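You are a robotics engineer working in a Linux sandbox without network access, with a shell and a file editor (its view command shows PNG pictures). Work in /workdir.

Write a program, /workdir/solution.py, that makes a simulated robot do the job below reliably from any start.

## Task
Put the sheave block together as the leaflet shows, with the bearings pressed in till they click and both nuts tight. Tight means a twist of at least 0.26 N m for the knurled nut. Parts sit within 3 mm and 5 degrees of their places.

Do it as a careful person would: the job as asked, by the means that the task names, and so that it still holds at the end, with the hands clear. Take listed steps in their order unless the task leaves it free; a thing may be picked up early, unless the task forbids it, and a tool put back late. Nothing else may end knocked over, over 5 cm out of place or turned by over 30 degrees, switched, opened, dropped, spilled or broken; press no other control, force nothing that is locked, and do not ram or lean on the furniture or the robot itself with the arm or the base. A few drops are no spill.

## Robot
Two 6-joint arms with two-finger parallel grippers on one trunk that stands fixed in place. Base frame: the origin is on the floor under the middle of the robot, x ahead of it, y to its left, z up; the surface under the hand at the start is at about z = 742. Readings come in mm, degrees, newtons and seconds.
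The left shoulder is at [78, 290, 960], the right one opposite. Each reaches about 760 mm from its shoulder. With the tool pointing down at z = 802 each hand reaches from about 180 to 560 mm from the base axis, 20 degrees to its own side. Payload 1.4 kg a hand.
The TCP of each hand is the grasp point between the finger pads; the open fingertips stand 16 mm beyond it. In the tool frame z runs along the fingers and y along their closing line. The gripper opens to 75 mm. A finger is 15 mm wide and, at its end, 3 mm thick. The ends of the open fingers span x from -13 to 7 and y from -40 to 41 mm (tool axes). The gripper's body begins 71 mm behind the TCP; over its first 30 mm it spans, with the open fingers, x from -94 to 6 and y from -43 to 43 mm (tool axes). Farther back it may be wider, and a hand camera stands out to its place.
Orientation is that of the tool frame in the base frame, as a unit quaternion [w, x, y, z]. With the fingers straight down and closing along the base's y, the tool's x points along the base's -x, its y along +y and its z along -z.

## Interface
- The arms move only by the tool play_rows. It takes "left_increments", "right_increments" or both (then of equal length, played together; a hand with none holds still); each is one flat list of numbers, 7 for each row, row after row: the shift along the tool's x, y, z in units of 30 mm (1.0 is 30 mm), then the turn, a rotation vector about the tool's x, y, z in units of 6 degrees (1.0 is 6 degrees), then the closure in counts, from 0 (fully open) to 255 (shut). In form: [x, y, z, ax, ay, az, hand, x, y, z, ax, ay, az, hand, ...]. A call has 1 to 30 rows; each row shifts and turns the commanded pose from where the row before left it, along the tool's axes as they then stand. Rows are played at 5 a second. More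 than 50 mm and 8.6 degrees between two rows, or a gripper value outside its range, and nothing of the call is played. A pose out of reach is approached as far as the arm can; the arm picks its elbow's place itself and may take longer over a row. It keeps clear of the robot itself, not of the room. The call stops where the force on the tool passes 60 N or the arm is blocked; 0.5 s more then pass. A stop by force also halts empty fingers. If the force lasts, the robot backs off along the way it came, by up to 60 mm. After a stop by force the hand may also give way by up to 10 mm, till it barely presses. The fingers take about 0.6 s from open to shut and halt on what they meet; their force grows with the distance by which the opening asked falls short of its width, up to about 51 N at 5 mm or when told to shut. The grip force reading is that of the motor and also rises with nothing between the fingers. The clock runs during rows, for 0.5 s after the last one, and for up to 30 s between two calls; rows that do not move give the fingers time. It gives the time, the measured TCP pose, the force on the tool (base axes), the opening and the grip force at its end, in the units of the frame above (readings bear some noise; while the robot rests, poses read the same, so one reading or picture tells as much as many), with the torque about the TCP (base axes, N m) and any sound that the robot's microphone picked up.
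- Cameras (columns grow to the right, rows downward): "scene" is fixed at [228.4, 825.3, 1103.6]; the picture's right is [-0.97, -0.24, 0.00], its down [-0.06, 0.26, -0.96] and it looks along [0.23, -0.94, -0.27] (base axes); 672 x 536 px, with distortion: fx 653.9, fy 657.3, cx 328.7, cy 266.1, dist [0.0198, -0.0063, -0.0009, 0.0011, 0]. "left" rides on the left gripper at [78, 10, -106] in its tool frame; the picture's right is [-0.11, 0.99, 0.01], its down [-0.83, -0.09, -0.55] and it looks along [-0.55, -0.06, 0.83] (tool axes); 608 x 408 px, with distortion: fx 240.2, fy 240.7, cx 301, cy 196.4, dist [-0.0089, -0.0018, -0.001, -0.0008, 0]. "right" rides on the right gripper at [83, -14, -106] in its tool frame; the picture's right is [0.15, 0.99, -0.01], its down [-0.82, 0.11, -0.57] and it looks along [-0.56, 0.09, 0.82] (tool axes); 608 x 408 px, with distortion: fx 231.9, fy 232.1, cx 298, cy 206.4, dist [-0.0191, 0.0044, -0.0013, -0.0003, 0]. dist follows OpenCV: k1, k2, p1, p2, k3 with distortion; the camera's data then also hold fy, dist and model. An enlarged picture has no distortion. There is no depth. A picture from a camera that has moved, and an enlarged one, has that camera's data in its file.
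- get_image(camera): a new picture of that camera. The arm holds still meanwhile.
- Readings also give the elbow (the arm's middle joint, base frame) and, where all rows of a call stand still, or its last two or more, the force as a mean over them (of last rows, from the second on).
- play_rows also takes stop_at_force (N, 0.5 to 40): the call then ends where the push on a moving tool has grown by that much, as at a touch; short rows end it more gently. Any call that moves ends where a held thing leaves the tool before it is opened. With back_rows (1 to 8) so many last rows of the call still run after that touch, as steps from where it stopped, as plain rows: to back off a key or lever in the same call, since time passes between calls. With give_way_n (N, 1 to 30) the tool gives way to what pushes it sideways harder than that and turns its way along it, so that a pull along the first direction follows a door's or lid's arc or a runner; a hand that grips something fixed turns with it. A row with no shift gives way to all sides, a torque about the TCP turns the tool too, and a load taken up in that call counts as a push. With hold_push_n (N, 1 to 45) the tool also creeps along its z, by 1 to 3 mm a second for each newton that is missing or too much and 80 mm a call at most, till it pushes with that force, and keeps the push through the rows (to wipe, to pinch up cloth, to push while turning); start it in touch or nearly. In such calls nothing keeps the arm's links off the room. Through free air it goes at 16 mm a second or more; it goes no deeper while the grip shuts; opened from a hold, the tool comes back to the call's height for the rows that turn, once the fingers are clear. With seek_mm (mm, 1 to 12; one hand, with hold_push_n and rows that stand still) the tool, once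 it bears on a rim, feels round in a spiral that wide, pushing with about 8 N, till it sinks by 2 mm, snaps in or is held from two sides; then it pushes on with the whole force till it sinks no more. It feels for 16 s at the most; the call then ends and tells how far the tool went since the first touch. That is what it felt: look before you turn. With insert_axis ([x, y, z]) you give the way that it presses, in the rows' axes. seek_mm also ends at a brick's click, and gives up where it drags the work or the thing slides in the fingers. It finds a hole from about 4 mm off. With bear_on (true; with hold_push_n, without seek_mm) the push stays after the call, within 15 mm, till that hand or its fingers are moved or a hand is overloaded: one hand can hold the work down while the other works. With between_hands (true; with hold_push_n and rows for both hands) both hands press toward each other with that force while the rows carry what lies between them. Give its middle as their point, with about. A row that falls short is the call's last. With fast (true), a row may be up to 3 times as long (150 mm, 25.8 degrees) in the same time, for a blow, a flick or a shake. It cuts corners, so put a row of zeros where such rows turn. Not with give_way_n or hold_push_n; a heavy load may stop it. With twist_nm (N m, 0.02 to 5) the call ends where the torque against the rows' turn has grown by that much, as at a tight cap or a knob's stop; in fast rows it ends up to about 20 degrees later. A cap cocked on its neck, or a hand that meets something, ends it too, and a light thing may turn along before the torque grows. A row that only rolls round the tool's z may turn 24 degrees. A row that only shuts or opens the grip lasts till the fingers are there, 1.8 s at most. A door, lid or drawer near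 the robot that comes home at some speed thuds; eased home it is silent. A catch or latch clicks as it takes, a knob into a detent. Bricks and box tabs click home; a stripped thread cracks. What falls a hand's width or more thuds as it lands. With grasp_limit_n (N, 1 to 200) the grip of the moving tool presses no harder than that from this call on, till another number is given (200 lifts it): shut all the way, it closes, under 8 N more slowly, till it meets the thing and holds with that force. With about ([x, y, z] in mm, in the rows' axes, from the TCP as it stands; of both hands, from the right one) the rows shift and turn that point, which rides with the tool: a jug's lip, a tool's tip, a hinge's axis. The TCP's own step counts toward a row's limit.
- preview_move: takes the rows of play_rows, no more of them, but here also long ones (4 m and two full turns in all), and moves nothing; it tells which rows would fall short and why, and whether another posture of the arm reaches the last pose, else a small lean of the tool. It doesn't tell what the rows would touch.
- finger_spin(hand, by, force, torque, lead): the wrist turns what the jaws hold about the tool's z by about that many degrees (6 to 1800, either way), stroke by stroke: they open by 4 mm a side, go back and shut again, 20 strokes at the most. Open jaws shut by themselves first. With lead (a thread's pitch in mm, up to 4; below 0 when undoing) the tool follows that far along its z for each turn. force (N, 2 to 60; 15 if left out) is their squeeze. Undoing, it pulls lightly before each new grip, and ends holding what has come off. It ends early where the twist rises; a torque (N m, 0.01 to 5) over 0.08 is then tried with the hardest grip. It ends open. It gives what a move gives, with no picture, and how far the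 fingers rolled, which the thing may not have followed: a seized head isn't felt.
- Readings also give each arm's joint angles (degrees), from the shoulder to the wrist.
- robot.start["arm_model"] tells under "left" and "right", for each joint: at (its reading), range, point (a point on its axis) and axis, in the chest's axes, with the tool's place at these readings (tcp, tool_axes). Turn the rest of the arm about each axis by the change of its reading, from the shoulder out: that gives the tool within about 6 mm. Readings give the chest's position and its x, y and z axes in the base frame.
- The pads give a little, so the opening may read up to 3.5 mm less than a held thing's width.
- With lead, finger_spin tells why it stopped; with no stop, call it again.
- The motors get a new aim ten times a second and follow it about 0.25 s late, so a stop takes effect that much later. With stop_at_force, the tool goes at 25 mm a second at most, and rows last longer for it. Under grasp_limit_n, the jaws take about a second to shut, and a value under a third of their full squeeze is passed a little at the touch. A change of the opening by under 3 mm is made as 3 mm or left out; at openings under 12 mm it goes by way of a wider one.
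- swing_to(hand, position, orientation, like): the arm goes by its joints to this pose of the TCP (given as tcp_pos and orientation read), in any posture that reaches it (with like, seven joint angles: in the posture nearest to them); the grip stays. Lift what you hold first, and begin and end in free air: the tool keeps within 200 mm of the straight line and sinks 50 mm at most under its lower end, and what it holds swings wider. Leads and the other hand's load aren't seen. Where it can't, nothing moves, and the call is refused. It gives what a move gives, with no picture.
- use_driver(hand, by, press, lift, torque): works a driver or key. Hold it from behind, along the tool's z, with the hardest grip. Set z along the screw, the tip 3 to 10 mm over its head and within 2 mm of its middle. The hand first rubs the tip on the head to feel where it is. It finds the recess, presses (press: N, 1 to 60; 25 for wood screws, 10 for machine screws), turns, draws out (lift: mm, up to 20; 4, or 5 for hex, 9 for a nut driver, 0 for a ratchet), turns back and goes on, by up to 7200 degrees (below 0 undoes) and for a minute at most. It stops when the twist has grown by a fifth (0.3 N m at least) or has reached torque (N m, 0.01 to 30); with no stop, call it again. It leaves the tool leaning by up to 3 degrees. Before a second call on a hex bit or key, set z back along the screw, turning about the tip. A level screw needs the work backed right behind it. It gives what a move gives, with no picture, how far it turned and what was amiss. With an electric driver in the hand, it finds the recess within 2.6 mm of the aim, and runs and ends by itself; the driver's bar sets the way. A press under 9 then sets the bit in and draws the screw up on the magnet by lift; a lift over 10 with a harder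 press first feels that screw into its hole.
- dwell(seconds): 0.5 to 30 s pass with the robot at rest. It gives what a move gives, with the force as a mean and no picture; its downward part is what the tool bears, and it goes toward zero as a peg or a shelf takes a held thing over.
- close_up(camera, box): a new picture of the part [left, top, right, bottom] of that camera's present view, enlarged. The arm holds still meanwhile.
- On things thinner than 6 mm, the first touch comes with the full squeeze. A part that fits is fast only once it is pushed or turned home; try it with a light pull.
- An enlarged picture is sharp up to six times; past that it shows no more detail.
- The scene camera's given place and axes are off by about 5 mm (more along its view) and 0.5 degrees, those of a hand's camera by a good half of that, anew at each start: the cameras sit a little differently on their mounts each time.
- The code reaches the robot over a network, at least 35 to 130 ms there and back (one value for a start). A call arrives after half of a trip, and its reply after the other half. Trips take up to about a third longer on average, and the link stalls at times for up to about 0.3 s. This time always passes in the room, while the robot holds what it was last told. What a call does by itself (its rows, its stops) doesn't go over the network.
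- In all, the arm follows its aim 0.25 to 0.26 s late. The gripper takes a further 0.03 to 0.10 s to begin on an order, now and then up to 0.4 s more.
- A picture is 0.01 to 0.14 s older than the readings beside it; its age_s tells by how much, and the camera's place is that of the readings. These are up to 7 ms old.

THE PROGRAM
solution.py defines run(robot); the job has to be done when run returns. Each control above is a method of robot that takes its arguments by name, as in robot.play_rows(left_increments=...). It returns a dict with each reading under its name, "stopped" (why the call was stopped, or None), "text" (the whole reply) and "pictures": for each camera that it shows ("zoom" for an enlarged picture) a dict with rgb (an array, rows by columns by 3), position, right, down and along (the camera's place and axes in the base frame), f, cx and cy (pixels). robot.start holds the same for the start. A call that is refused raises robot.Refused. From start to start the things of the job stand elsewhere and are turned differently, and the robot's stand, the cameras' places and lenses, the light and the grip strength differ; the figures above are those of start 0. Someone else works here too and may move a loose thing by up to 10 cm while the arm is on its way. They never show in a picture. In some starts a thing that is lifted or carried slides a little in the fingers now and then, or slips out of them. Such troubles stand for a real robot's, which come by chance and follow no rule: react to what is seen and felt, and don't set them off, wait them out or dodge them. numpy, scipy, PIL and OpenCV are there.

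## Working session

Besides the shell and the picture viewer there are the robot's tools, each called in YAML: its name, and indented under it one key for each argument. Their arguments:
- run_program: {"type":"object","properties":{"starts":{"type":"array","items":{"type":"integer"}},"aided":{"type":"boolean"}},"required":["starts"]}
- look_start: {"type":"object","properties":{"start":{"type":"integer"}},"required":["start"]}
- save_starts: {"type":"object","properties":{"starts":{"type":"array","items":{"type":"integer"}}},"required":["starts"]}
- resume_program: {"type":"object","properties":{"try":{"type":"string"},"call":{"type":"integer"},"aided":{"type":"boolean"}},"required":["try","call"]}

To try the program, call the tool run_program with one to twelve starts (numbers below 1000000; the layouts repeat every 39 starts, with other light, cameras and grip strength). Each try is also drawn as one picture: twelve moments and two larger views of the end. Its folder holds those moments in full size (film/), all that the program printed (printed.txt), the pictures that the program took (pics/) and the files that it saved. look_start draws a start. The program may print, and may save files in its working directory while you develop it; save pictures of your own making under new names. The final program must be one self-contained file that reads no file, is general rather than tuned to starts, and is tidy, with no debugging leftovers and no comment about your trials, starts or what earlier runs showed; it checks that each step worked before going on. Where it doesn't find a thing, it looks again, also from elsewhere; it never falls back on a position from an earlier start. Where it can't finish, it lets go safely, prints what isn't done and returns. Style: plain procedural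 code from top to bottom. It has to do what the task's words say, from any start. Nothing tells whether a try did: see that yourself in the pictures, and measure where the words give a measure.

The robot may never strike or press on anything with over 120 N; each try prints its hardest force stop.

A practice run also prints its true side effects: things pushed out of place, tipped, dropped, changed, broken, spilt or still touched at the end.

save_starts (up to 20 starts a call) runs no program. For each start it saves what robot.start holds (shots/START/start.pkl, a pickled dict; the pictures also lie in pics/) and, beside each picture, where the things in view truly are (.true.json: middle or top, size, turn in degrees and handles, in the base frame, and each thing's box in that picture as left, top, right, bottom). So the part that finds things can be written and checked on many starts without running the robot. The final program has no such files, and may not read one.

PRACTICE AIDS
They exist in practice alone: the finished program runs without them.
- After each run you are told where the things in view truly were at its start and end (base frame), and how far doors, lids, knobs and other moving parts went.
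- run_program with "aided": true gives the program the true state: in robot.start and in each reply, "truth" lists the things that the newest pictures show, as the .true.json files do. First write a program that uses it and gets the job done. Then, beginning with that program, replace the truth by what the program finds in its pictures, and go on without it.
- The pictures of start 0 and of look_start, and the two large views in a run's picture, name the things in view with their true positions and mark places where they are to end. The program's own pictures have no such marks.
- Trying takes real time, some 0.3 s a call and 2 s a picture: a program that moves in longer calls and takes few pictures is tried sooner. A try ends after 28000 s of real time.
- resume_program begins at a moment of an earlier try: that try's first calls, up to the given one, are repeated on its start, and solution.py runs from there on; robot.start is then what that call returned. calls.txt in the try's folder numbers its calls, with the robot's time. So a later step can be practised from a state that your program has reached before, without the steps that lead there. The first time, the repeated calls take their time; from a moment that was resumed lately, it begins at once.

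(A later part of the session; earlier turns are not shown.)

View /workdir/v/m_a.png

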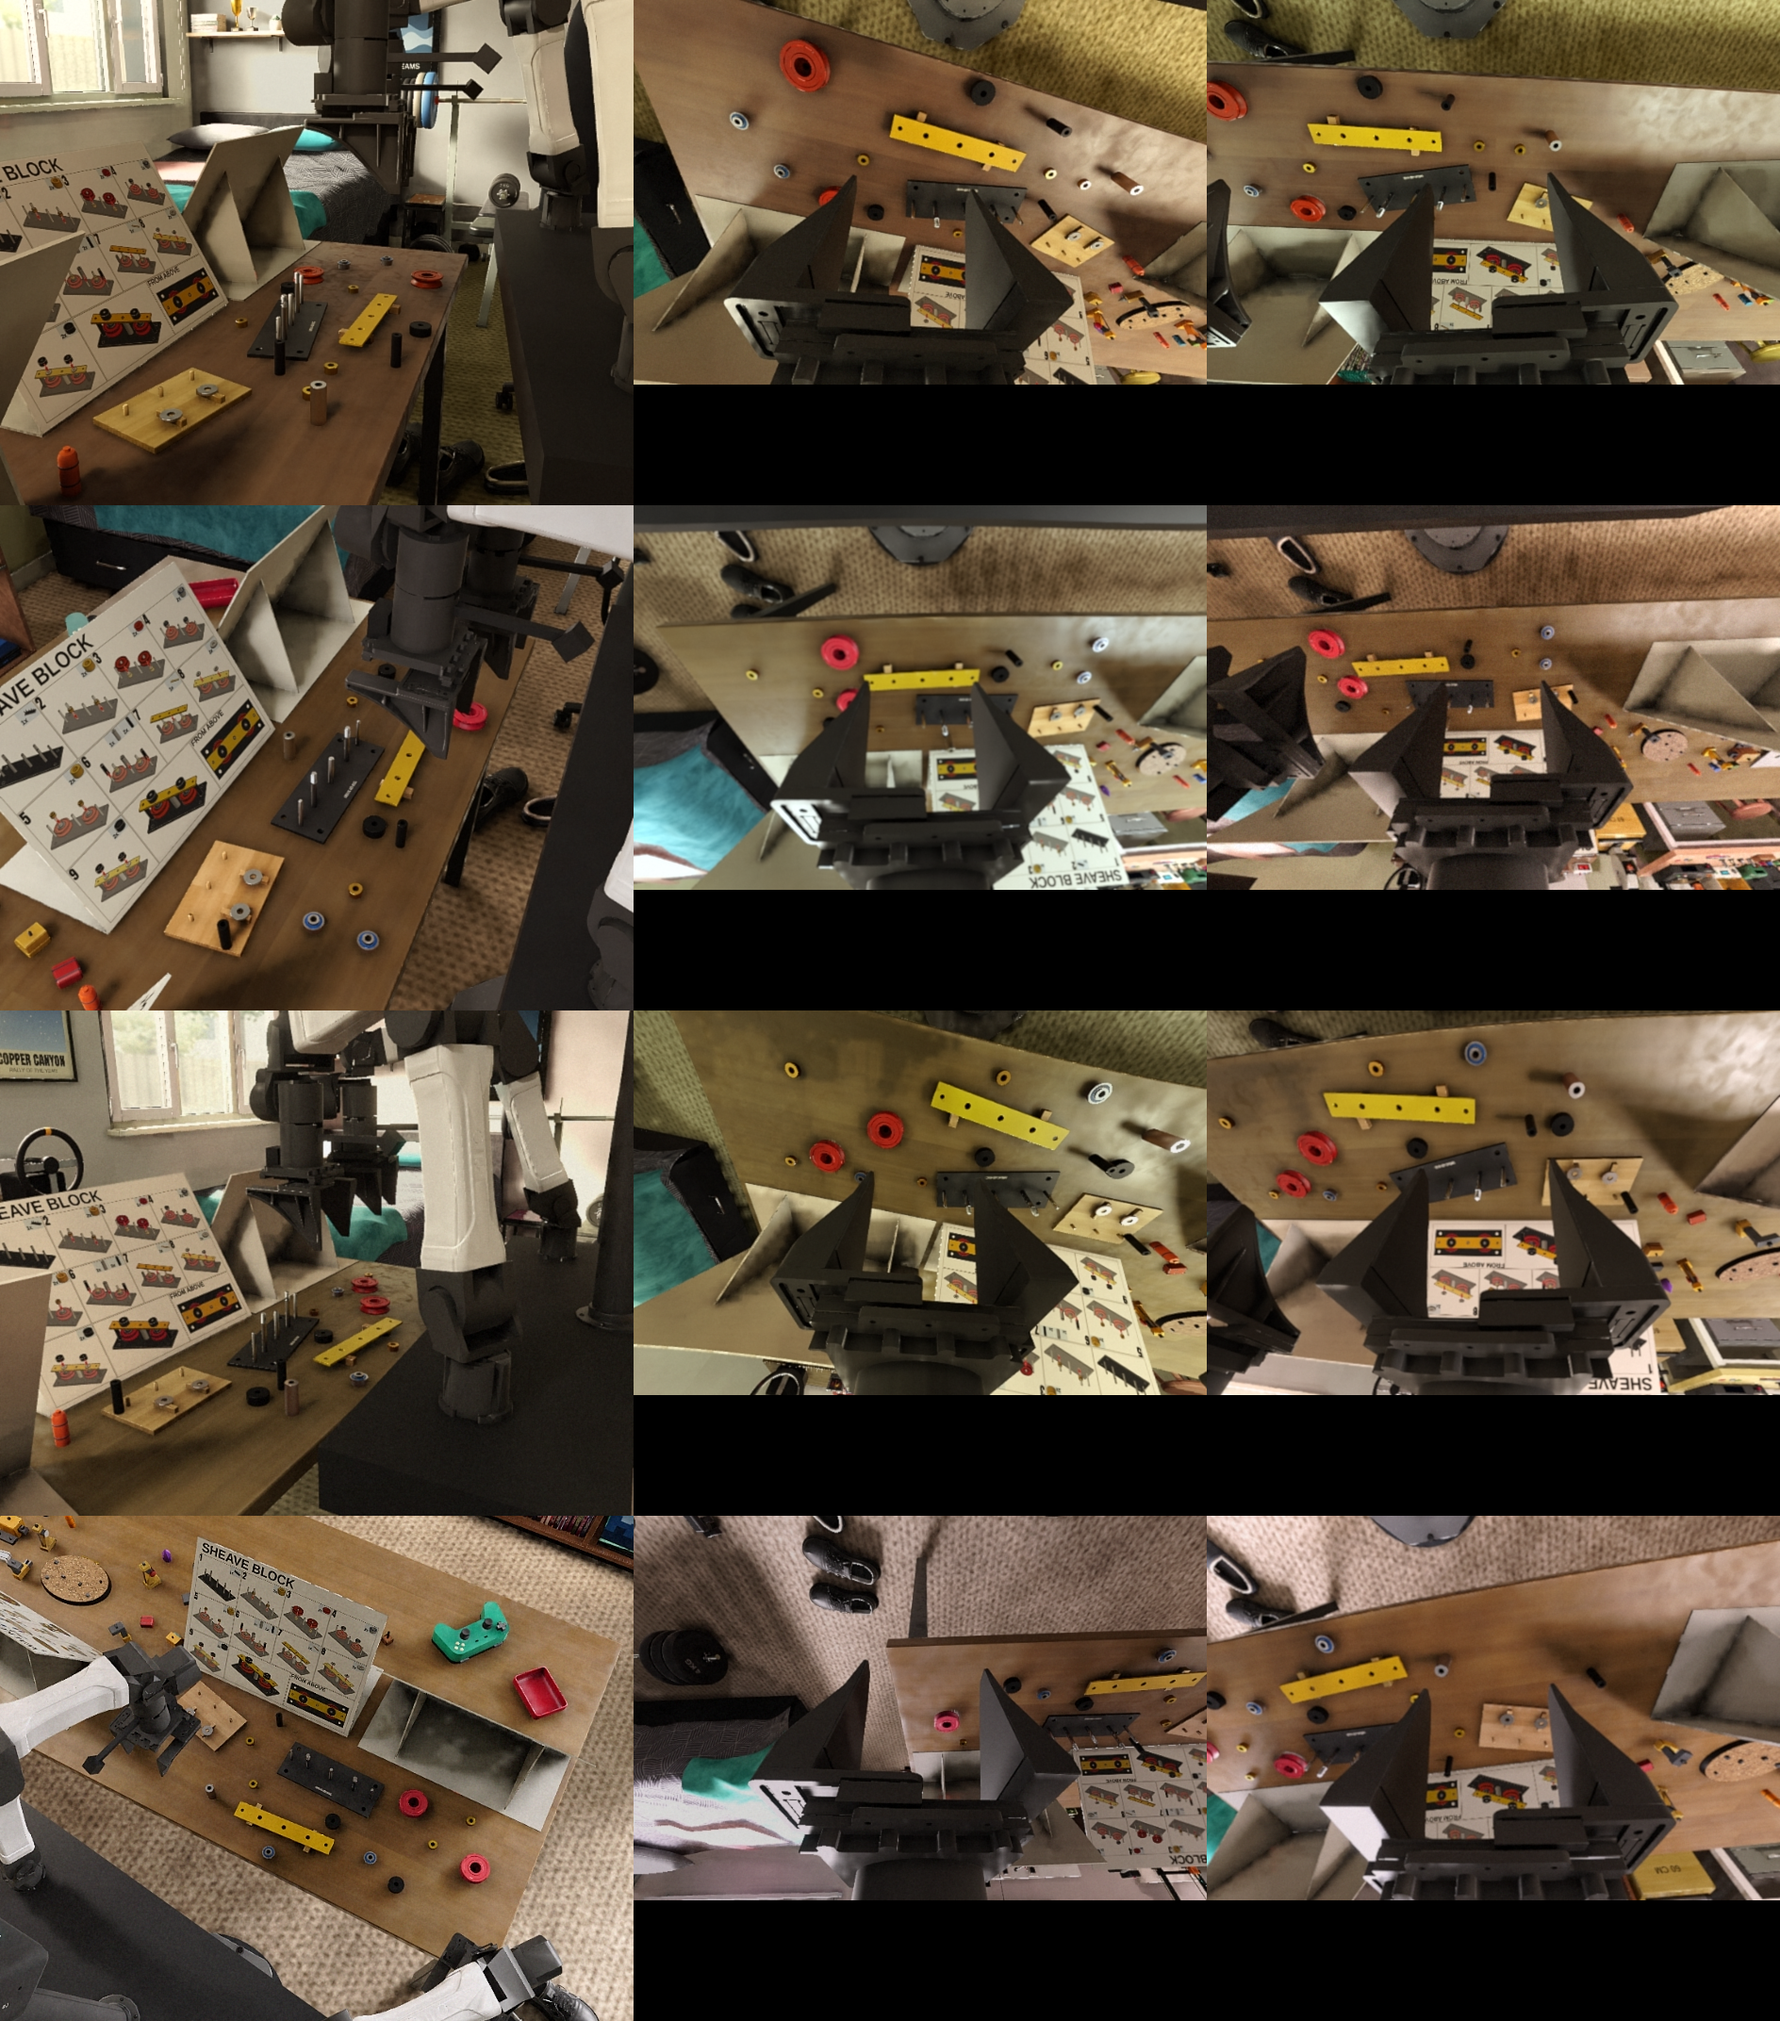

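```bash
cd /workdir && cat > solution.py <<'E'
from PIL import Image
def run(robot):
    boxes=[[190,10,420,240],[205,30,310,110],[300,60,410,150],[195,70,300,150],[290,110,400,190],[190,110,300,200],[280,150,390,240],[270,230,420,330],[230,280,380,380],[380,280,540,420],[180,170,290,260]]
    for i,b in enumerate(boxes):
        r=robot.close_up(camera='scene',box=b)
        p=r['pictures']['zoom']
        print({k:(v.shape if k=='rgb' else v) for k,v in p.items()})
        Image.fromarray(p['rgb']).save(f'z{i}.png')
    print(r['text']); print(r.keys())
    print([a for a in dir(robot) if not a.startswith('_')])
E
python3 - <<'E'
import pickle
for i in range(39):
    s=pickle.load(open(f'/workdir/shots/{i}/start.pkl','rb'))
    p=s['pictures']
    print(i,s['left_tcp_pos'],s['right_tcp_pos'],s['chest position'],p['scene']['position'],p['scene']['f'],p['left']['f'],p['right']['f'],p['left']['rgb'].shape)
E
```

```text
0 [300.5, 142.5, 1004.2] [311.8, -117.2, 970.9] [0.1, 0.1, 960.1] [ 228.4  825.3 1103.6] 653.9 240.2 231.9 (408, 608, 3)
1 [283.3, 179.4, 1017.5] [268.2, -52.3, 959.8] [0.1, 0.2, 959.9] [ 186.9  694.1 1443.9] 704.4 195.9 213.6 (408, 608, 3)
2 [298.6, 145.3, 975.7] [318.5, -96.3, 976.1] [0.1, 0.0, 960.3] [ -54.7  818.5 1152.9] 617.6 245.7 216.4 (408, 608, 3)
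3 [337.1, 208.9, 967.2] [277.5, -448.3, 965.5] [0.0, 0.1, 959.8] [ 102.7 -308.3 2103.5] 725.8 249.3 228.5 (408, 608, 3)
4 [270.2, -49.7, 966.3] [158.1, -541.0, 984.3] [0.0, -0.0, 960.1] [   49.7 -1137.7  1424.1] 635.9 251.7 194.8 (408, 608, 3)
5 [283.0, 180.0, 995.8] [309.1, -136.5, 971.1] [-0.2, -0.1, 960.1] [ 310.6  758.9 1384.2] 626.1 239.8 274.4 (408, 608, 3)
6 [280.5, 276.2, 971.1] [304.9, -390.6, 970.6] [0.0, -0.0, 960.2] [   2.6  739.7 1427.7] 718.6 216.6 219.2 (408, 608, 3)
7 [309.0, 123.0, 960.8] [255.0, -100.3, 1012.8] [0.0, -0.2, 960.0] [   4.8 -703.  1399.6] 623.4 234.1 183.4 (408, 608, 3)
8 [310.4, 242.2, 970.9] [295.9, -402.4, 967.1] [0.0, -0.0, 960.0] [ 123.6 -294.3 1758.3] 672.8 197.7 191.2 (408, 608, 3)
9 [255.7, 301.3, 1012.0] [313.9, -359.7, 974.1] [0.1, -0.1, 959.9] [ -27.4  859.3 1261.4] 716.7 256.7 215.1 (408, 608, 3)
10 [290.1, 167.2, 1012.9] [302.0, -142.6, 968.5] [-0.2, -0.1, 960.1] [  67.   867.4 1692.2] 725.8 182.5 224.7 (408, 608, 3)
11 [337.6, 198.4, 969.5] [265.0, -64.7, 969.9] [0.0, -0.1, 960.0] [  57.6 -737.  1381. ] 628.2 258.1 207.9 (408, 608, 3)
12 [325.2, 226.3, 972.8] [265.4, -66.2, 973.0] [0.2, -0.0, 960.0] [ 102.2 -234.7 1793. ] 625.1 205.0 225.6 (408, 608, 3)
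13 [304.0, 141.6, 1006.2] [296.6, -152.3, 998.4] [0.1, -0.0, 959.9] [ 327.9  722.1 1463. ] 677.8 228.0 204.9 (408, 608, 3)
14 [260.4, 469.6, 1026.2] [302.5, -137.8, 1001.1] [0.1, -0.3, 960.1] [  47.   835.2 1170.7] 730.4 233.4 234.5 (408, 608, 3)
15 [328.5, 221.2, 961.1] [281.0, -436.5, 986.7] [-0.0, -0.1, 959.9] [ 188.2  790.1 1125.1] 726.8 189.5 230.3 (408, 608, 3)
16 [264.5, 464.4, 961.6] [313.3, -111.7, 988.0] [-0.1, 0.1, 960.1] [  65.6 -956.2 1796.1] 718.6 220.9 233.2 (408, 608, 3)
17 [284.2, 275.6, 970.6] [300.4, -395.6, 971.2] [0.1, 0.0, 960.2] [ 136.5    2.6 1852.8] 608.8 247.9 236.0 (408, 608, 3)
18 [334.7, 209.0, 960.9] [289.5, -419.1, 958.2] [0.0, 0.0, 960.3] [ 257.5 -225.6 1800.6] 694.1 243.7 208.4 (408, 608, 3)
19 [227.5, 485.5, 968.1] [314.9, -100.6, 976.5] [0.1, -0.2, 960.1] [ 125.  -754.  1395.3] 665.0 218.8 185.7 (408, 608, 3)
20 [318.6, 232.8, 1002.6] [268.6, -50.7, 972.3] [-0.1, -0.1, 960.1] [  62.8  961.9 1714.1] 711.5 310.0 191.5 (408, 608, 3)
21 [308.4, 129.6, 969.2] [318.1, -103.0, 969.4] [0.0, 0.1, 960.0] [  78.6  760.9 1301.1] 718.6 209.4 228.8 (408, 608, 3)
22 [283.6, 179.4, 996.8] [268.4, -51.8, 957.8] [-0.1, -0.2, 959.9] [  86.5  728.7 1354.9] 718.6 239.6 233.7 (408, 608, 3)
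23 [324.8, 216.9, 990.5] [270.2, -29.1, 964.4] [-0.0, 0.0, 960.1] [ 103.9  751.1 1442. ] 725.8 277.8 227.7 (408, 608, 3)
24 [316.1, 232.7, 961.7] [260.2, -77.8, 999.9] [0.0, -0.1, 960.0] [  95.8 -238.6 1749.7] 718.6 225.5 205.2 (408, 608, 3)
25 [304.0, 136.4, 973.8] [262.3, -73.6, 974.0] [0.1, -0.2, 959.8] [ 145.1  828.7 1194.8] 733.0 259.9 229.1 (408, 608, 3)
26 [318.2, 236.5, 1025.4] [265.5, -67.0, 1015.8] [0.1, -0.0, 959.9] [ 193.   819.5 1416.2] 718.6 256.8 249.2 (408, 608, 3)
27 [293.3, 162.9, 983.9] [320.8, -90.0, 960.6] [-0.0, 0.0, 960.1] [  83.3 -774.5 1407.6] 652.1 210.0 227.5 (408, 608, 3)
28 [287.1, 170.2, 991.8] [285.0, -432.7, 1013.3] [-0.3, -0.1, 960.0] [   6.6  773.9 1212.5] 629.2 248.3 199.6 (408, 608, 3)
29 [333.1, 209.8, 963.3] [305.4, -130.5, 964.2] [0.0, 0.0, 960.1] [ 210.8 -229.1 1755.7] 611.0 234.0 227.9 (408, 608, 3)
30 [345.9, 189.8, 969.6] [316.9, -94.5, 969.4] [-0.2, 0.0, 959.8] [ 195.8  712.4 1410.6] 733.0 237.3 192.2 (408, 608, 3)
31 [246.9, 481.0, 960.2] [264.6, -67.9, 961.4] [-0.0, -0.1, 960.0] [ 188.4  314.5 1795. ] 603.0 206.9 216.3 (408, 608, 3)
32 [313.0, 122.5, 973.5] [298.4, -150.1, 973.5] [0.1, 0.2, 960.0] [ 204.2  669.9 1385.6] 713.7 231.1 231.5 (408, 608, 3)
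33 [301.9, 251.9, 1025.4] [272.7, -24.9, 975.1] [-0.0, -0.1, 959.8] [  68.9  671.3 1451.9] 740.4 257.0 199.0 (408, 608, 3)
34 [334.4, 209.2, 966.5] [312.1, -113.3, 966.4] [-0.1, 0.1, 960.1] [  83.7 -380.2 1761.7] 629.1 190.8 222.3 (408, 608, 3)
35 [297.5, 151.4, 974.5] [306.0, -131.3, 974.8] [0.1, 0.1, 960.0] [  59.1 1116.4 1527.5] 740.4 227.2 241.6 (408, 608, 3)
36 [340.4, 263.9, 973.9] [266.4, -53.8, 974.6] [0.1, 0.1, 960.0] [ -11.8  810.2 1183.7] 639.6 199.4 234.2 (408, 608, 3)
37 [346.7, 186.3, 969.0] [254.5, -95.1, 1004.0] [-0.0, 0.0, 959.9] [ 256.4  762.6 1434.9] 647.6 207.5 231.9 (408, 608, 3)
38 [307.8, 245.0, 1014.6] [292.0, -422.9, 966.2] [0.1, 0.1, 960.0] [ 303.1  666.1 1459.3] 648.3 218.6 207.7 (408, 608, 3)
```

run_program:
  starts: [3]

```text
start 3: the program ran to its end; ended at 2 s after 11 calls; force stops 0; side effects: none; picture: runs/003_start3/film.png
truly, at the start (base frame, mm): pulley wall plate middle [571.0, -38.0, 776.0], turned -84.0 degrees; cover plate middle [423.0, -19.0, 753.0], turned 101.0 degrees; steel pillar middle [400.0, 149.0, 762.0], turned 148.0 degrees; brass spacer middle [653.0, -330.0, 744.0], turned -84.0 degrees; brass spacer middle [566.0, -290.0, 744.0], turned 140.0 degrees; pulley sheave middle [619.0, -212.0, 748.0], turned -35.0 degrees; keeper roller middle [433.0, 378.0, 762.0], turned 67.0 degrees; thick washer middle [522.0, 302.0, 757.0], turned 72.0 degrees; brass spacer middle [545.0, 156.0, 744.0], turned 155.0 degrees; brass spacer middle [468.0, 91.0, 744.0], turned 139.0 degrees; pulley sheave middle [569.0, -385.0, 748.0], turned 25.0 degrees; keeper roller middle [617.0, 127.0, 762.0], turned -61.0 degrees; thick washer middle [510.0, 243.0, 757.0], turned 116.0 degrees; flanged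 bearing middle [470.0, -200.0, 747.0], turned -86.0 degrees; knurled nut middle [452.0, -272.0, 746.0], turned -132.0 degrees; flanged bearing middle [364.0, -23.0, 747.0], turned 126.0 degrees
truly, at the end (base frame, mm): pulley wall plate middle [571.0, -38.0, 776.0], turned -84.0 degrees; cover plate middle [423.0, -19.0, 753.0], turned 101.0 degrees; steel pillar middle [400.0, 149.0, 762.0], turned 148.0 degrees; brass spacer middle [653.0, -330.0, 744.0], turned -84.0 degrees; brass spacer middle [566.0, -290.0, 744.0], turned 140.0 degrees; pulley sheave middle [619.0, -212.0, 748.0], turned -35.0 degrees; keeper roller middle [433.0, 378.0, 762.0], turned 67.0 degrees; thick washer middle [522.0, 302.0, 757.0], turned 72.0 degrees; brass spacer middle [545.0, 156.0, 744.0], turned 155.0 degrees; brass spacer middle [468.0, 91.0, 744.0], turned 139.0 degrees; pulley sheave middle [569.0, -385.0, 748.0], turned 25.0 degrees; keeper roller middle [617.0, 127.0, 762.0], turned -61.0 degrees; thick washer middle [510.0, 243.0, 757.0], turned 116.0 degrees; flanged bearing middle [470.0, -200.0, 747.0], turned -86.0 degrees; knurled nut middle [452.0, -272.0, 746.0], turned -132.0 degrees; flanged bearing middle [364.0, -23.0, 747.0], turned 126.0 degrees
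35, 'rgb': (538, 672, 3)}
{'position': array([ 102.7, -308.3, 2103.5]), 'right': array([ 0.5627, -0.8266,  0.    ]), 'down': array([-0.7604, -0.5176, -0.3923]), 'along': array([ 0.3243,  0.2208, -0.9198]), 'f': 4336.2, 'cx': 176.4, 'cy': 1213.2, 'age_s': 0.025, 'rgb': (538, 672, 3)}
{'position': array([ 102.7, -308.3, 2103.5]), 'right': array([ 0.5627, -0.8266,  0.    ]), 'down': array([-0.7604, -0.5176, -0.3923]), 'along': array([ 0.3243,  0.2208, -0.9198]), 'f': 4648.5, 'cx': 853.3, 'cy': 1248.9, 'age_s': 0.025, 'rgb': (538, 672, 3)}
{'position': array([ 102.7, -308.3, 2103.5]), 'right': array([ 0.5627, -0.8266,  0.    ]), 'down': array([-0.7604, -0.5176, -0.3923]), 'along': array([ 0.3243,  0.2208, -0.9198]), 'f': 4435.6, 'cx': 234.0, 'cy': 959.6, 'age_s': 0.028, 'rgb': (538, 672, 3)}
{'position': array([ 102.7, -308.3, 2103.5]), 'right': array([ 0.5627, -0.8266,  0.    ]), 'down': array([-0.7604, -0.5176, -0.3923]), 'along': array([ 0.3243,  0.2208, -0.9198]), 'f': 4332.3, 'cx': 833.1, 'cy': 913.5, 'age_s': 0.041, 'rgb': (538, 672, 3)}
{'position': array([ 102.7, -308.3, 2103.5]), 'right': array([ 0.5627, -0.8266,  0.    ]), 'down': array([-0.7604, -0.5176, -0.3923]), 'along': array([ 0.3243,  0.2208, -0.9198]), 'f': 4332.3, 'cx': 296.0, 'cy': 674.9, 'age_s': 0.02, 'rgb': (538, 672, 3)}
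{'position': array([ 102.7, -308.3, 2103.5]), 'right': array([ 0.5627, -0.8266,  0.    ]), 'down': array([-0.7604, -0.5176, -0.3923]), 'along': array([ 0.3243,  0.2208, -0.9198]), 'f': 3251.6, 'cx': 261.0, 'cy': 192.3, 'age_s': 0.043, 'rgb': (538, 672, 3)}
{'position': array([ 102.7, -308.3, 2103.5]), 'right': array([ 0.5627, -0.8266,  0.    ]), 'down': array([-0.7604, -0.5176, -0.3923]), 'along': array([ 0.3243,  0.2208, -0.9198]), 'f': 3249.8, 'cx': 440.1, 'cy': -31.8, 'age_s': 0.029, 'rgb': (538, 672, 3)}
{'position': array([ 102.7, -308.3, 2103.5]), 'right': array([ 0.5627, -0.8266,  0.    ]), 'down': array([-0.7604, -0.5176, -0.3923]), 'along': array([ 0.3243,  0.2208, -0.9198]), 'f': 2778.7, 'cx': -168.7, 'cy': -65.2, 'age_s': 0.029, 'rgb': (538, 672, 3)}
{'position': array([ 102.7, -308.3, 2103.5]), 'right': array([ 0.5627, -0.8266,  0.    ]), 'down': array([-0.7604, -0.5176, -0.3923]), 'along': array([ 0.3243,  0.2208, -0.9198]), 'f': 4332.3, 'cx': 892.7, 'cy': 555.3, 'age_s': 0.049, 'rgb': (538, 672, 3)}
5.97 times; it has an f, cx and cy of its own
dict_keys(['stopped', 'text', '5.97 times; it has an f, cx and cy of its own', 'pictures'])
['Refused', 'start']
```

```bash
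cd /workdir && ls runs/003_start3 runs/003_start3/* | head -60; cat > tools.py <<'E'
from PIL import Image
import sys
def montage(files,out,cols=2,scale=1.0):
    ims=[Image.open(f).convert('RGB') if isinstance(f,str) else Image.fromarray(f) for f in files]
    if scale!=1: ims=[i.resize((int(i.width*scale),int(i.height*scale)),Image.LANCZOS) for i in ims]
    w=max(i.width for i in ims);h=max(i.height for i in ims)
    rows=(len(ims)+cols-1)//cols
    W=Image.new('RGB',(w*cols,h*rows))
    for k,i in enumerate(ims): W.paste(i,((k%cols)*w,(k//cols)*h))
    W.save(out)
if __name__=='__main__':
    montage(sys.argv[4:],sys.argv[1],int(sys.argv[2]),float(sys.argv[3]))
E
python3 tools.py v/l.png 2 1 runs/003_start3/z{1,2,3,4,5,6}.png; python3 tools.py v/l2.png 2 1 runs/003_start3/z{7,8,9,10}.png
```

```text
runs/003_start3/calls.txt
runs/003_start3/film.png
runs/003_start3/printed.txt
runs/003_start3/solution.py
runs/003_start3/z0.png
runs/003_start3/z1.png
runs/003_start3/z10.png
runs/003_start3/z2.png
runs/003_start3/z3.png
runs/003_start3/z4.png
runs/003_start3/z5.png
runs/003_start3/z6.png
runs/003_start3/z7.png
runs/003_start3/z8.png
runs/003_start3/z9.png

runs/003_start3:
calls.txt
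film
film.png
pics
printed.txt
solution.py
z0.png
z1.png
z10.png
z2.png
z3.png
z4.png
z5.png
z6.png
z7.png
z8.png
z9.png

runs/003_start3/film:
00_0s.png
01_0s.png
02_0s.png
03_0s.png
04_0s.png
05_0s.png
06_2s.png
07_2s.png
08_2s.png
09_2s.png
10_2s.png
11_2s.png

runs/003_start3/pics:
000_left.json
000_left.png
000_right.json
000_right.png
000_scene.json
000_scene.png
001_zoom.json
001_zoom.png
002_zoom.json
002_zoom.png
```

View /workdir/v/l.png

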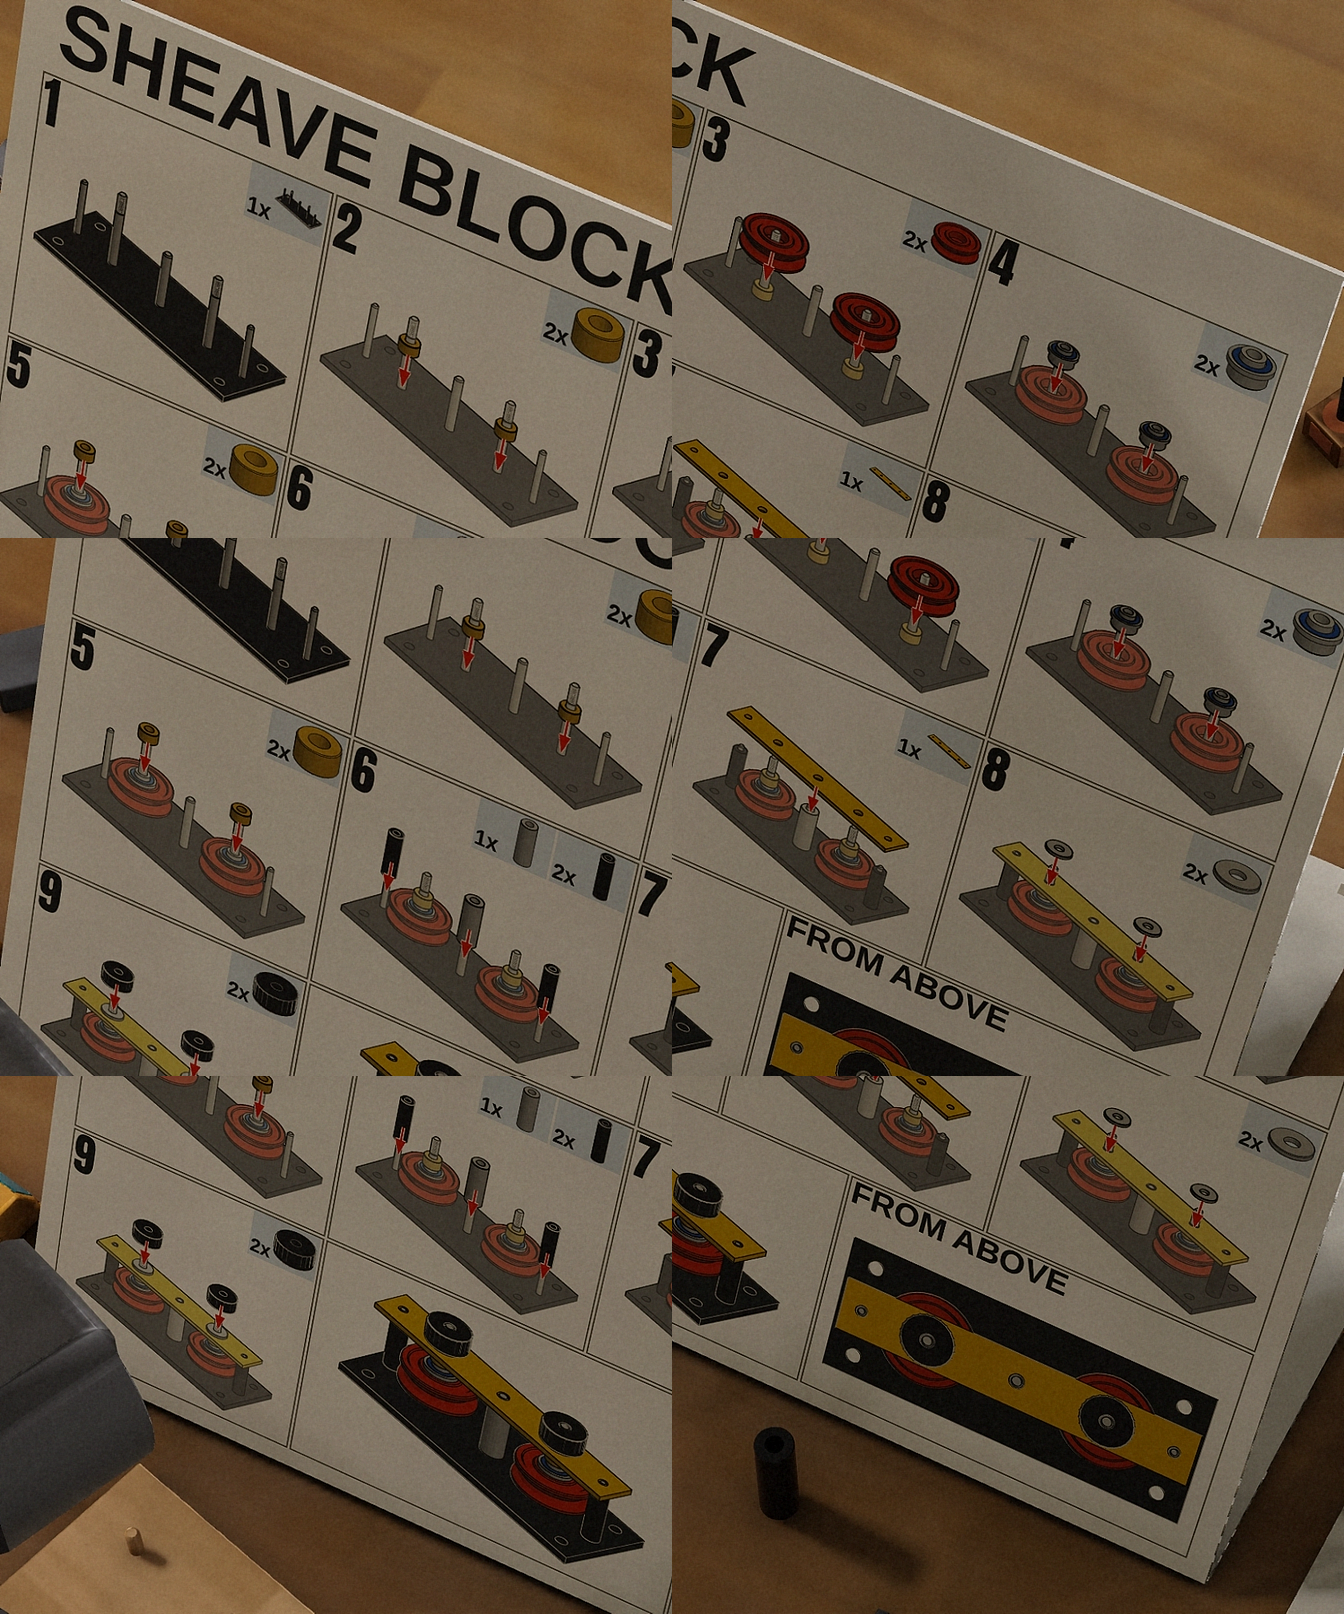

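View /workdir/v/l2.png

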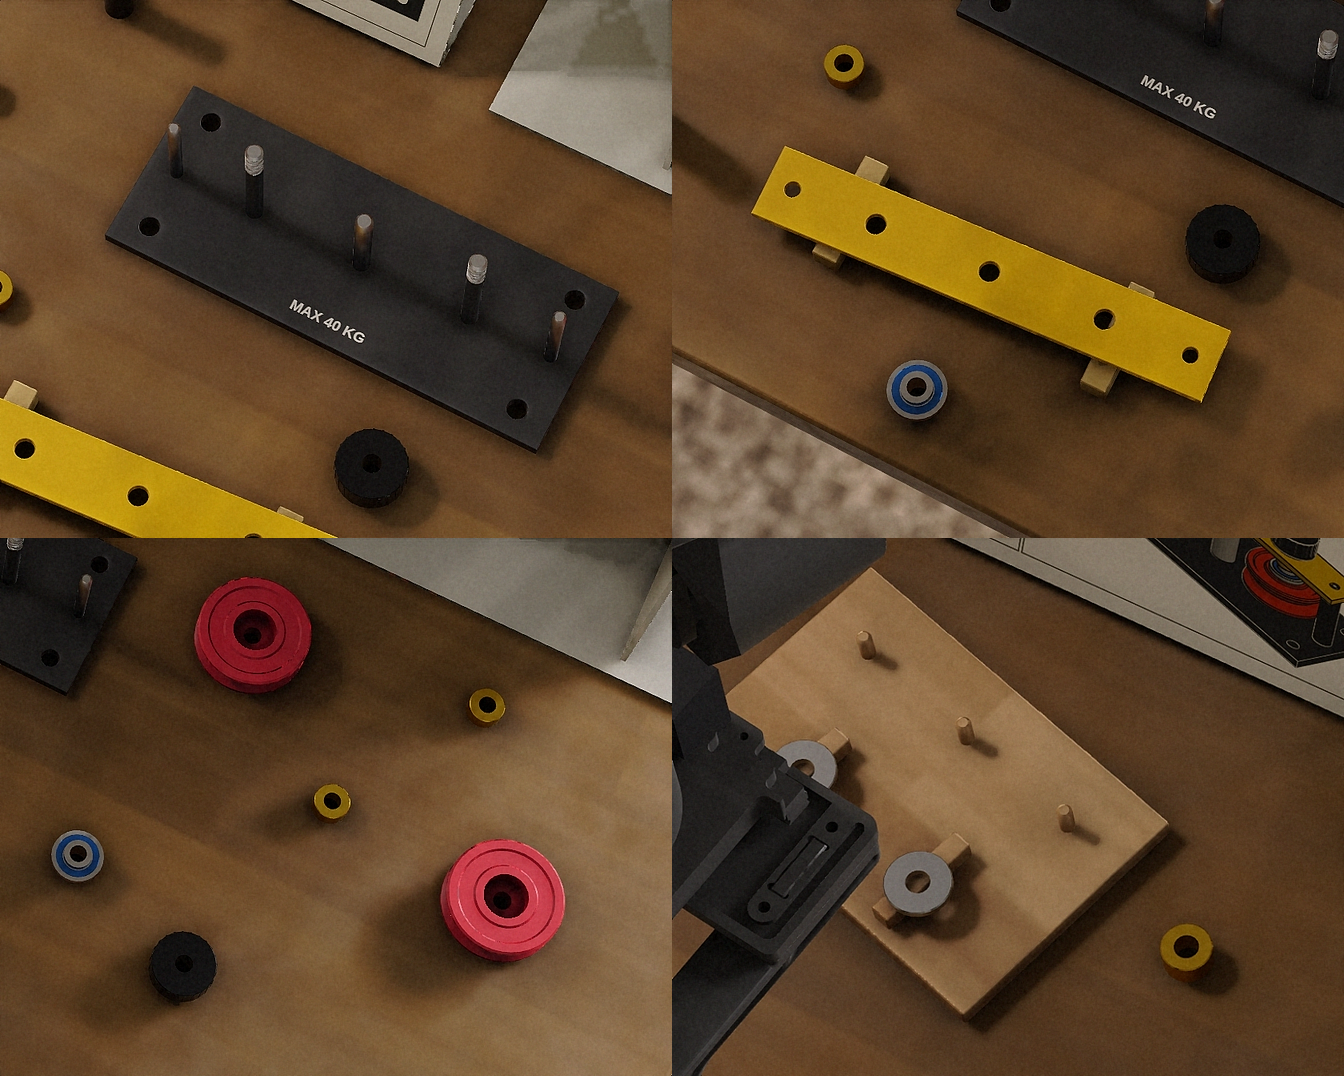

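```bash
cd /workdir && mkdir -p dev && cat > dev/base0.py <<'E'
import numpy as np, pickle, time
from scipy.spatial.transform import Rotation as Rot
LOG=[]
def call(robot,name,**kw):
    t=time.time()
    r=getattr(robot,name)(**kw)
    LOG.append((name,kw,{k:(v if k!='pictures' else {c:{a:b for a,b in p.items() if a!='rgb'} for c,p in v.items()}) for k,v in r.items()},time.time()-t))
    return r
def dump(robot):
    s={k:v for k,v in robot.start.items() if k!='pictures'}
    pickle.dump((s,LOG),open('log.pkl','wb'))
def pose(r,h):
    T=np.eye(4); q=r[h+'_orientation']
    T[:3,:3]=Rot.from_quat([q[1],q[2],q[3],q[0]]).as_matrix(); T[:3,3]=r[h+'_tcp_pos']; return T
def mk(p,yaw=0,tilt=0):
    T=np.eye(4)
    T[:3,:3]=Rot.from_euler('z',yaw,degrees=True).as_matrix()@Rot.from_euler('y',-tilt,degrees=True).as_matrix()@np.diag([-1.,1,-1]); T[:3,3]=p; return T
def rows(A,B,grip,step=30,turn=6,n=None):
    rv=Rot.from_matrix(A[:3,:3].T@B[:3,:3]).as_rotvec(); d=B[:3,3]-A[:3,3]
    n=n or max(1,int(np.ceil(max(np.linalg.norm(d)/step,np.degrees(np.linalg.norm(rv))/turn))))
    out=[];R=A[:3,:3]
    for i in range(n):
        out.append([*(R.T@d/n/30),*(np.degrees(rv)/n/6),grip]); R=R@Rot.from_rotvec(rv/n).as_matrix()
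    return out
CMD={}
def go(robot,h,B,grip=0,step=30,still=0,n=None,**kw):
    if h not in CMD: CMD[h]=pose(robot.start,h)
    rs=rows(CMD[h],B,grip,step,n=n)+[[0]*6+[grip]]*still
    for i in range(0,len(rs),30):
        r=call(robot,'play_rows',**{h+'_increments':[float(x) for row in rs[i:i+30] for x in row]},**kw)
    CMD[h]=B.copy(); LOG[-1][2]['cmd']=B.copy()
    return r
def show(r,h,tag=''):
    T=pose(r,h);C=CMD[h]
    print(tag,'t',r['time'],'pos',T[:3,3],'err',np.round(T[:3,3]-C[:3,3],1),np.round(np.degrees(Rot.from_matrix(T[:3,:3]@C[:3,:3].T).as_rotvec()),1),'F',r[h+'_ft_force'],'gap',r[h+'_finger_gap'],r['stopped'] or '')
E
cat dev/base0.py > solution.py; cat >> solution.py <<'E'
def run(robot):
    h='right'
    r=go(robot,'left',mk([250,400,1000]))
    print(r['text']); print(r.keys(), r['pictures'].keys())
    r=go(robot,h,mk([440,-60,860]));show(r,h)
    for i in range(3):
        r=go(robot,h,mk([440,-60,860]));show(r,h)
    r=call(robot,'dwell',seconds=5);show(r,h,'dwell')
    p=np.array([440.,-60,860])
    for ax in range(3):
        for s in [1]*8+[-1]*8:
            p[ax]+=s*1.5
            r=go(robot,h,mk(p));show(r,h,'ax%d'%ax)
    r=call(robot,'get_image',camera=h); print(r['text'],r.keys())
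    r=call(robot,'close_up',camera=h,box=[200,140,400,274]); print(r['text'])
    r=call(robot,'close_up',camera=h,box=[250,140,350,274]); print(r['text'],r['pictures']['zoom']['rgb'].shape)
    for d in [500,520,530,540,560]:
        T=mk([60+d,-300,802])
        r=call(robot,'preview_move',right_increments=[float(x) for row in rows(CMD[h],T,0,n=1) for x in row]); print(d,r['text'])
    dump(robot)
    print([round(l[3],2) for l in LOG])
E
```

```text
(no output)
```

run_program:
  starts: [0]

```text
start 0: the program ran to its end; ended at 50 s after 62 calls; force stops 0; side effects: none; picture: runs/004_start0/film.png
truly, at the start (base frame, mm): pulley wall plate middle [467.0, -6.0, 778.0], turned -85.0 degrees; cover plate middle [352.0, -48.0, 756.0], turned -97.0 degrees; steel pillar middle [366.0, 241.0, 765.0], turned -61.0 degrees; brass spacer middle [543.0, 3.0, 747.0], turned 37.0 degrees; brass spacer middle [378.0, 120.0, 747.0], turned -159.0 degrees; pulley sheave middle [282.0, -273.0, 751.0], turned 160.0 degrees; keeper roller middle [299.0, 81.0, 764.0], turned -18.0 degrees; thick washer middle [515.0, 295.0, 759.0], turned -133.0 degrees; brass spacer middle [405.0, -195.0, 747.0], turned 60.0 degrees; brass spacer middle [389.0, 190.0, 747.0], turned -15.0 degrees; pulley sheave middle [499.0, -243.0, 751.0], turned 178.0 degrees; keeper roller middle [441.0, 140.0, 764.0], turned 18.0 degrees; thick washer middle [500.0, 233.0, 759.0], turned -120.0 degrees; flanged bearing middle [370.0, -381.0, 750.0], turned 72.0 degrees; knurled nut middle [516.0, -169.0, 749.0], turned 35.0 degrees; flanged bearing middle [449.0, -333.0, 750.0], turned 56.0 degrees
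truly, at the end (base frame, mm): pulley wall plate middle [467.0, -6.0, 778.0], turned -85.0 degrees; cover plate middle [352.0, -48.0, 756.0], turned -97.0 degrees; steel pillar middle [366.0, 241.0, 765.0], turned -61.0 degrees; brass spacer middle [543.0, 3.0, 747.0], turned 37.0 degrees; brass spacer middle [378.0, 120.0, 747.0], turned -159.0 degrees; pulley sheave middle [282.0, -273.0, 751.0], turned 160.0 degrees; keeper roller middle [299.0, 81.0, 764.0], turned -18.0 degrees; thick washer middle [515.0, 295.0, 759.0], turned -133.0 degrees; brass spacer middle [405.0, -195.0, 747.0], turned 60.0 degrees; brass spacer middle [389.0, 190.0, 747.0], turned -15.0 degrees; pulley sheave middle [499.0, -243.0, 751.0], turned 178.0 degrees; keeper roller middle [441.0, 140.0, 764.0], turned 18.0 degrees; thick washer middle [500.0, 233.0, 759.0], turned -120.0 degrees; flanged bearing middle [370.0, -381.0, 750.0], turned 72.0 degrees; knurled nut middle [516.0, -169.0, 749.0], turned 35.0 degrees; flanged bearing middle [449.0, -333.0, 750.0], turned 56.0 degrees
pos [437.2 -58.5 862.6] err [-2.8  1.5 -6.4] [-0.3  0.9  0. ] F [2.2, 1.0, -0.5] gap 75.1 
ax2 t 45.7 pos [437.3 -58.4 862.6] err [-2.7  1.6 -4.9] [-0.3  0.9  0. ] F [2.0, 0.9, 0.5] gap 75.1 
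ax2 t 46.6 pos [437.5 -58.3 861.3] err [-2.5  1.7 -4.7] [-0.3  0.9  0. ] F [1.5, 0.8, 0.3] gap 75.1 
ax2 t 47.4 pos [437.7 -58.8 859.9] err [-2.3  1.2 -4.6] [-0.2  0.8  0. ] F [2.6, 1.8, 0.4] gap 75.1 
ax2 t 48.1 pos [437.8 -58.4 859.5] err [-2.2  1.6 -3.5] [-0.2  0.7  0. ] F [5.2, 2.4, 0.7] gap 75.1 
ax2 t 48.9 pos [438.  -58.2 858.2] err [-2.   1.8 -3.3] [-0.2  0.7  0. ] F [5.0, 3.2, 0.9] gap 75.1 
ax2 t 49.7 pos [437.  -58.8 856. ] err [-3.   1.2 -4. ] [-0.3  0.8  0. ] F [6.2, 3.7, 1.0] gap 75.1 
taken dict_keys(['stopped', 'text', 'taken', 'pictures'])
3.02 times; it has an f, cx and cy of its own
3.05 times; it has an f, cx and cy of its own (410, 608, 3)
500 right hand would fall short: row 1 (row 1: joint 4 at its end (1 is at the shoulder); short by 34.0 mm and 0.0 degrees; no clear posture reaches the last pose from here; it does with the tool turned by [11.0, -11.0, 0.0] degrees about the base axes)
520 right hand would fall short: row 1 (row 1: joint 4 at its end (1 is at the shoulder); short by 85.0 mm and 0.0 degrees; no clear posture reaches the last pose from here; it does with the tool turned by [11.0, -11.0, 0.0] degrees about the base axes)
530 right hand would fall short: row 1 (row 1: joint 4 at its end (1 is at the shoulder); short by 105.0 mm and 0.0 degrees; no clear posture reaches the last pose from here; it does with the tool turned by [0.0, -15.0, 0.0] degrees about the base axes)
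540 right hand would fall short: row 1 (row 1: joint 4 at its end (1 is at the shoulder); short by 123.0 mm and 0.0 degrees; no clear posture reaches the last pose from here; it does with the tool turned by [0.0, -15.0, 0.0] degrees about the base axes)
560 right hand would fall short: row 1 (row 1: joint 4 at its end (1 is at the shoulder); short by 160.0 mm and 0.0 degrees; no clear posture reaches the last pose from here; it does with the tool turned by [0.0, -30.0, 0.0] degrees about the base axes)
[1.27, 0.92, 0.39, 0.4, 0.68, 2.31, 0.65, 0.37, 0.38, 0.39, 0.36, 0.39, 0.4, 0.63, 0.36, 0.37, 0.37, 0.36, 0.36, 0.33, 0.59, 0.35, 0.36, 0.39, 0.38, 0.4, 0.41, 0.67, 0.39, 0.37, 0.38, 0.37, 0.4, 0.39, 0.61, 0.37, 0.41, 0.35, 0.38, 0.35, 0.36, 0.67, 0.36, 0.35, 0.36, 0.36, 0.35, 0.35, 0.65, 0.38, 0.34, 0.33, 0.35, 0.45, 0.52, 0.42, 0.39, 0.32, 0.09, 0.09, 0.08, 0.09]
```

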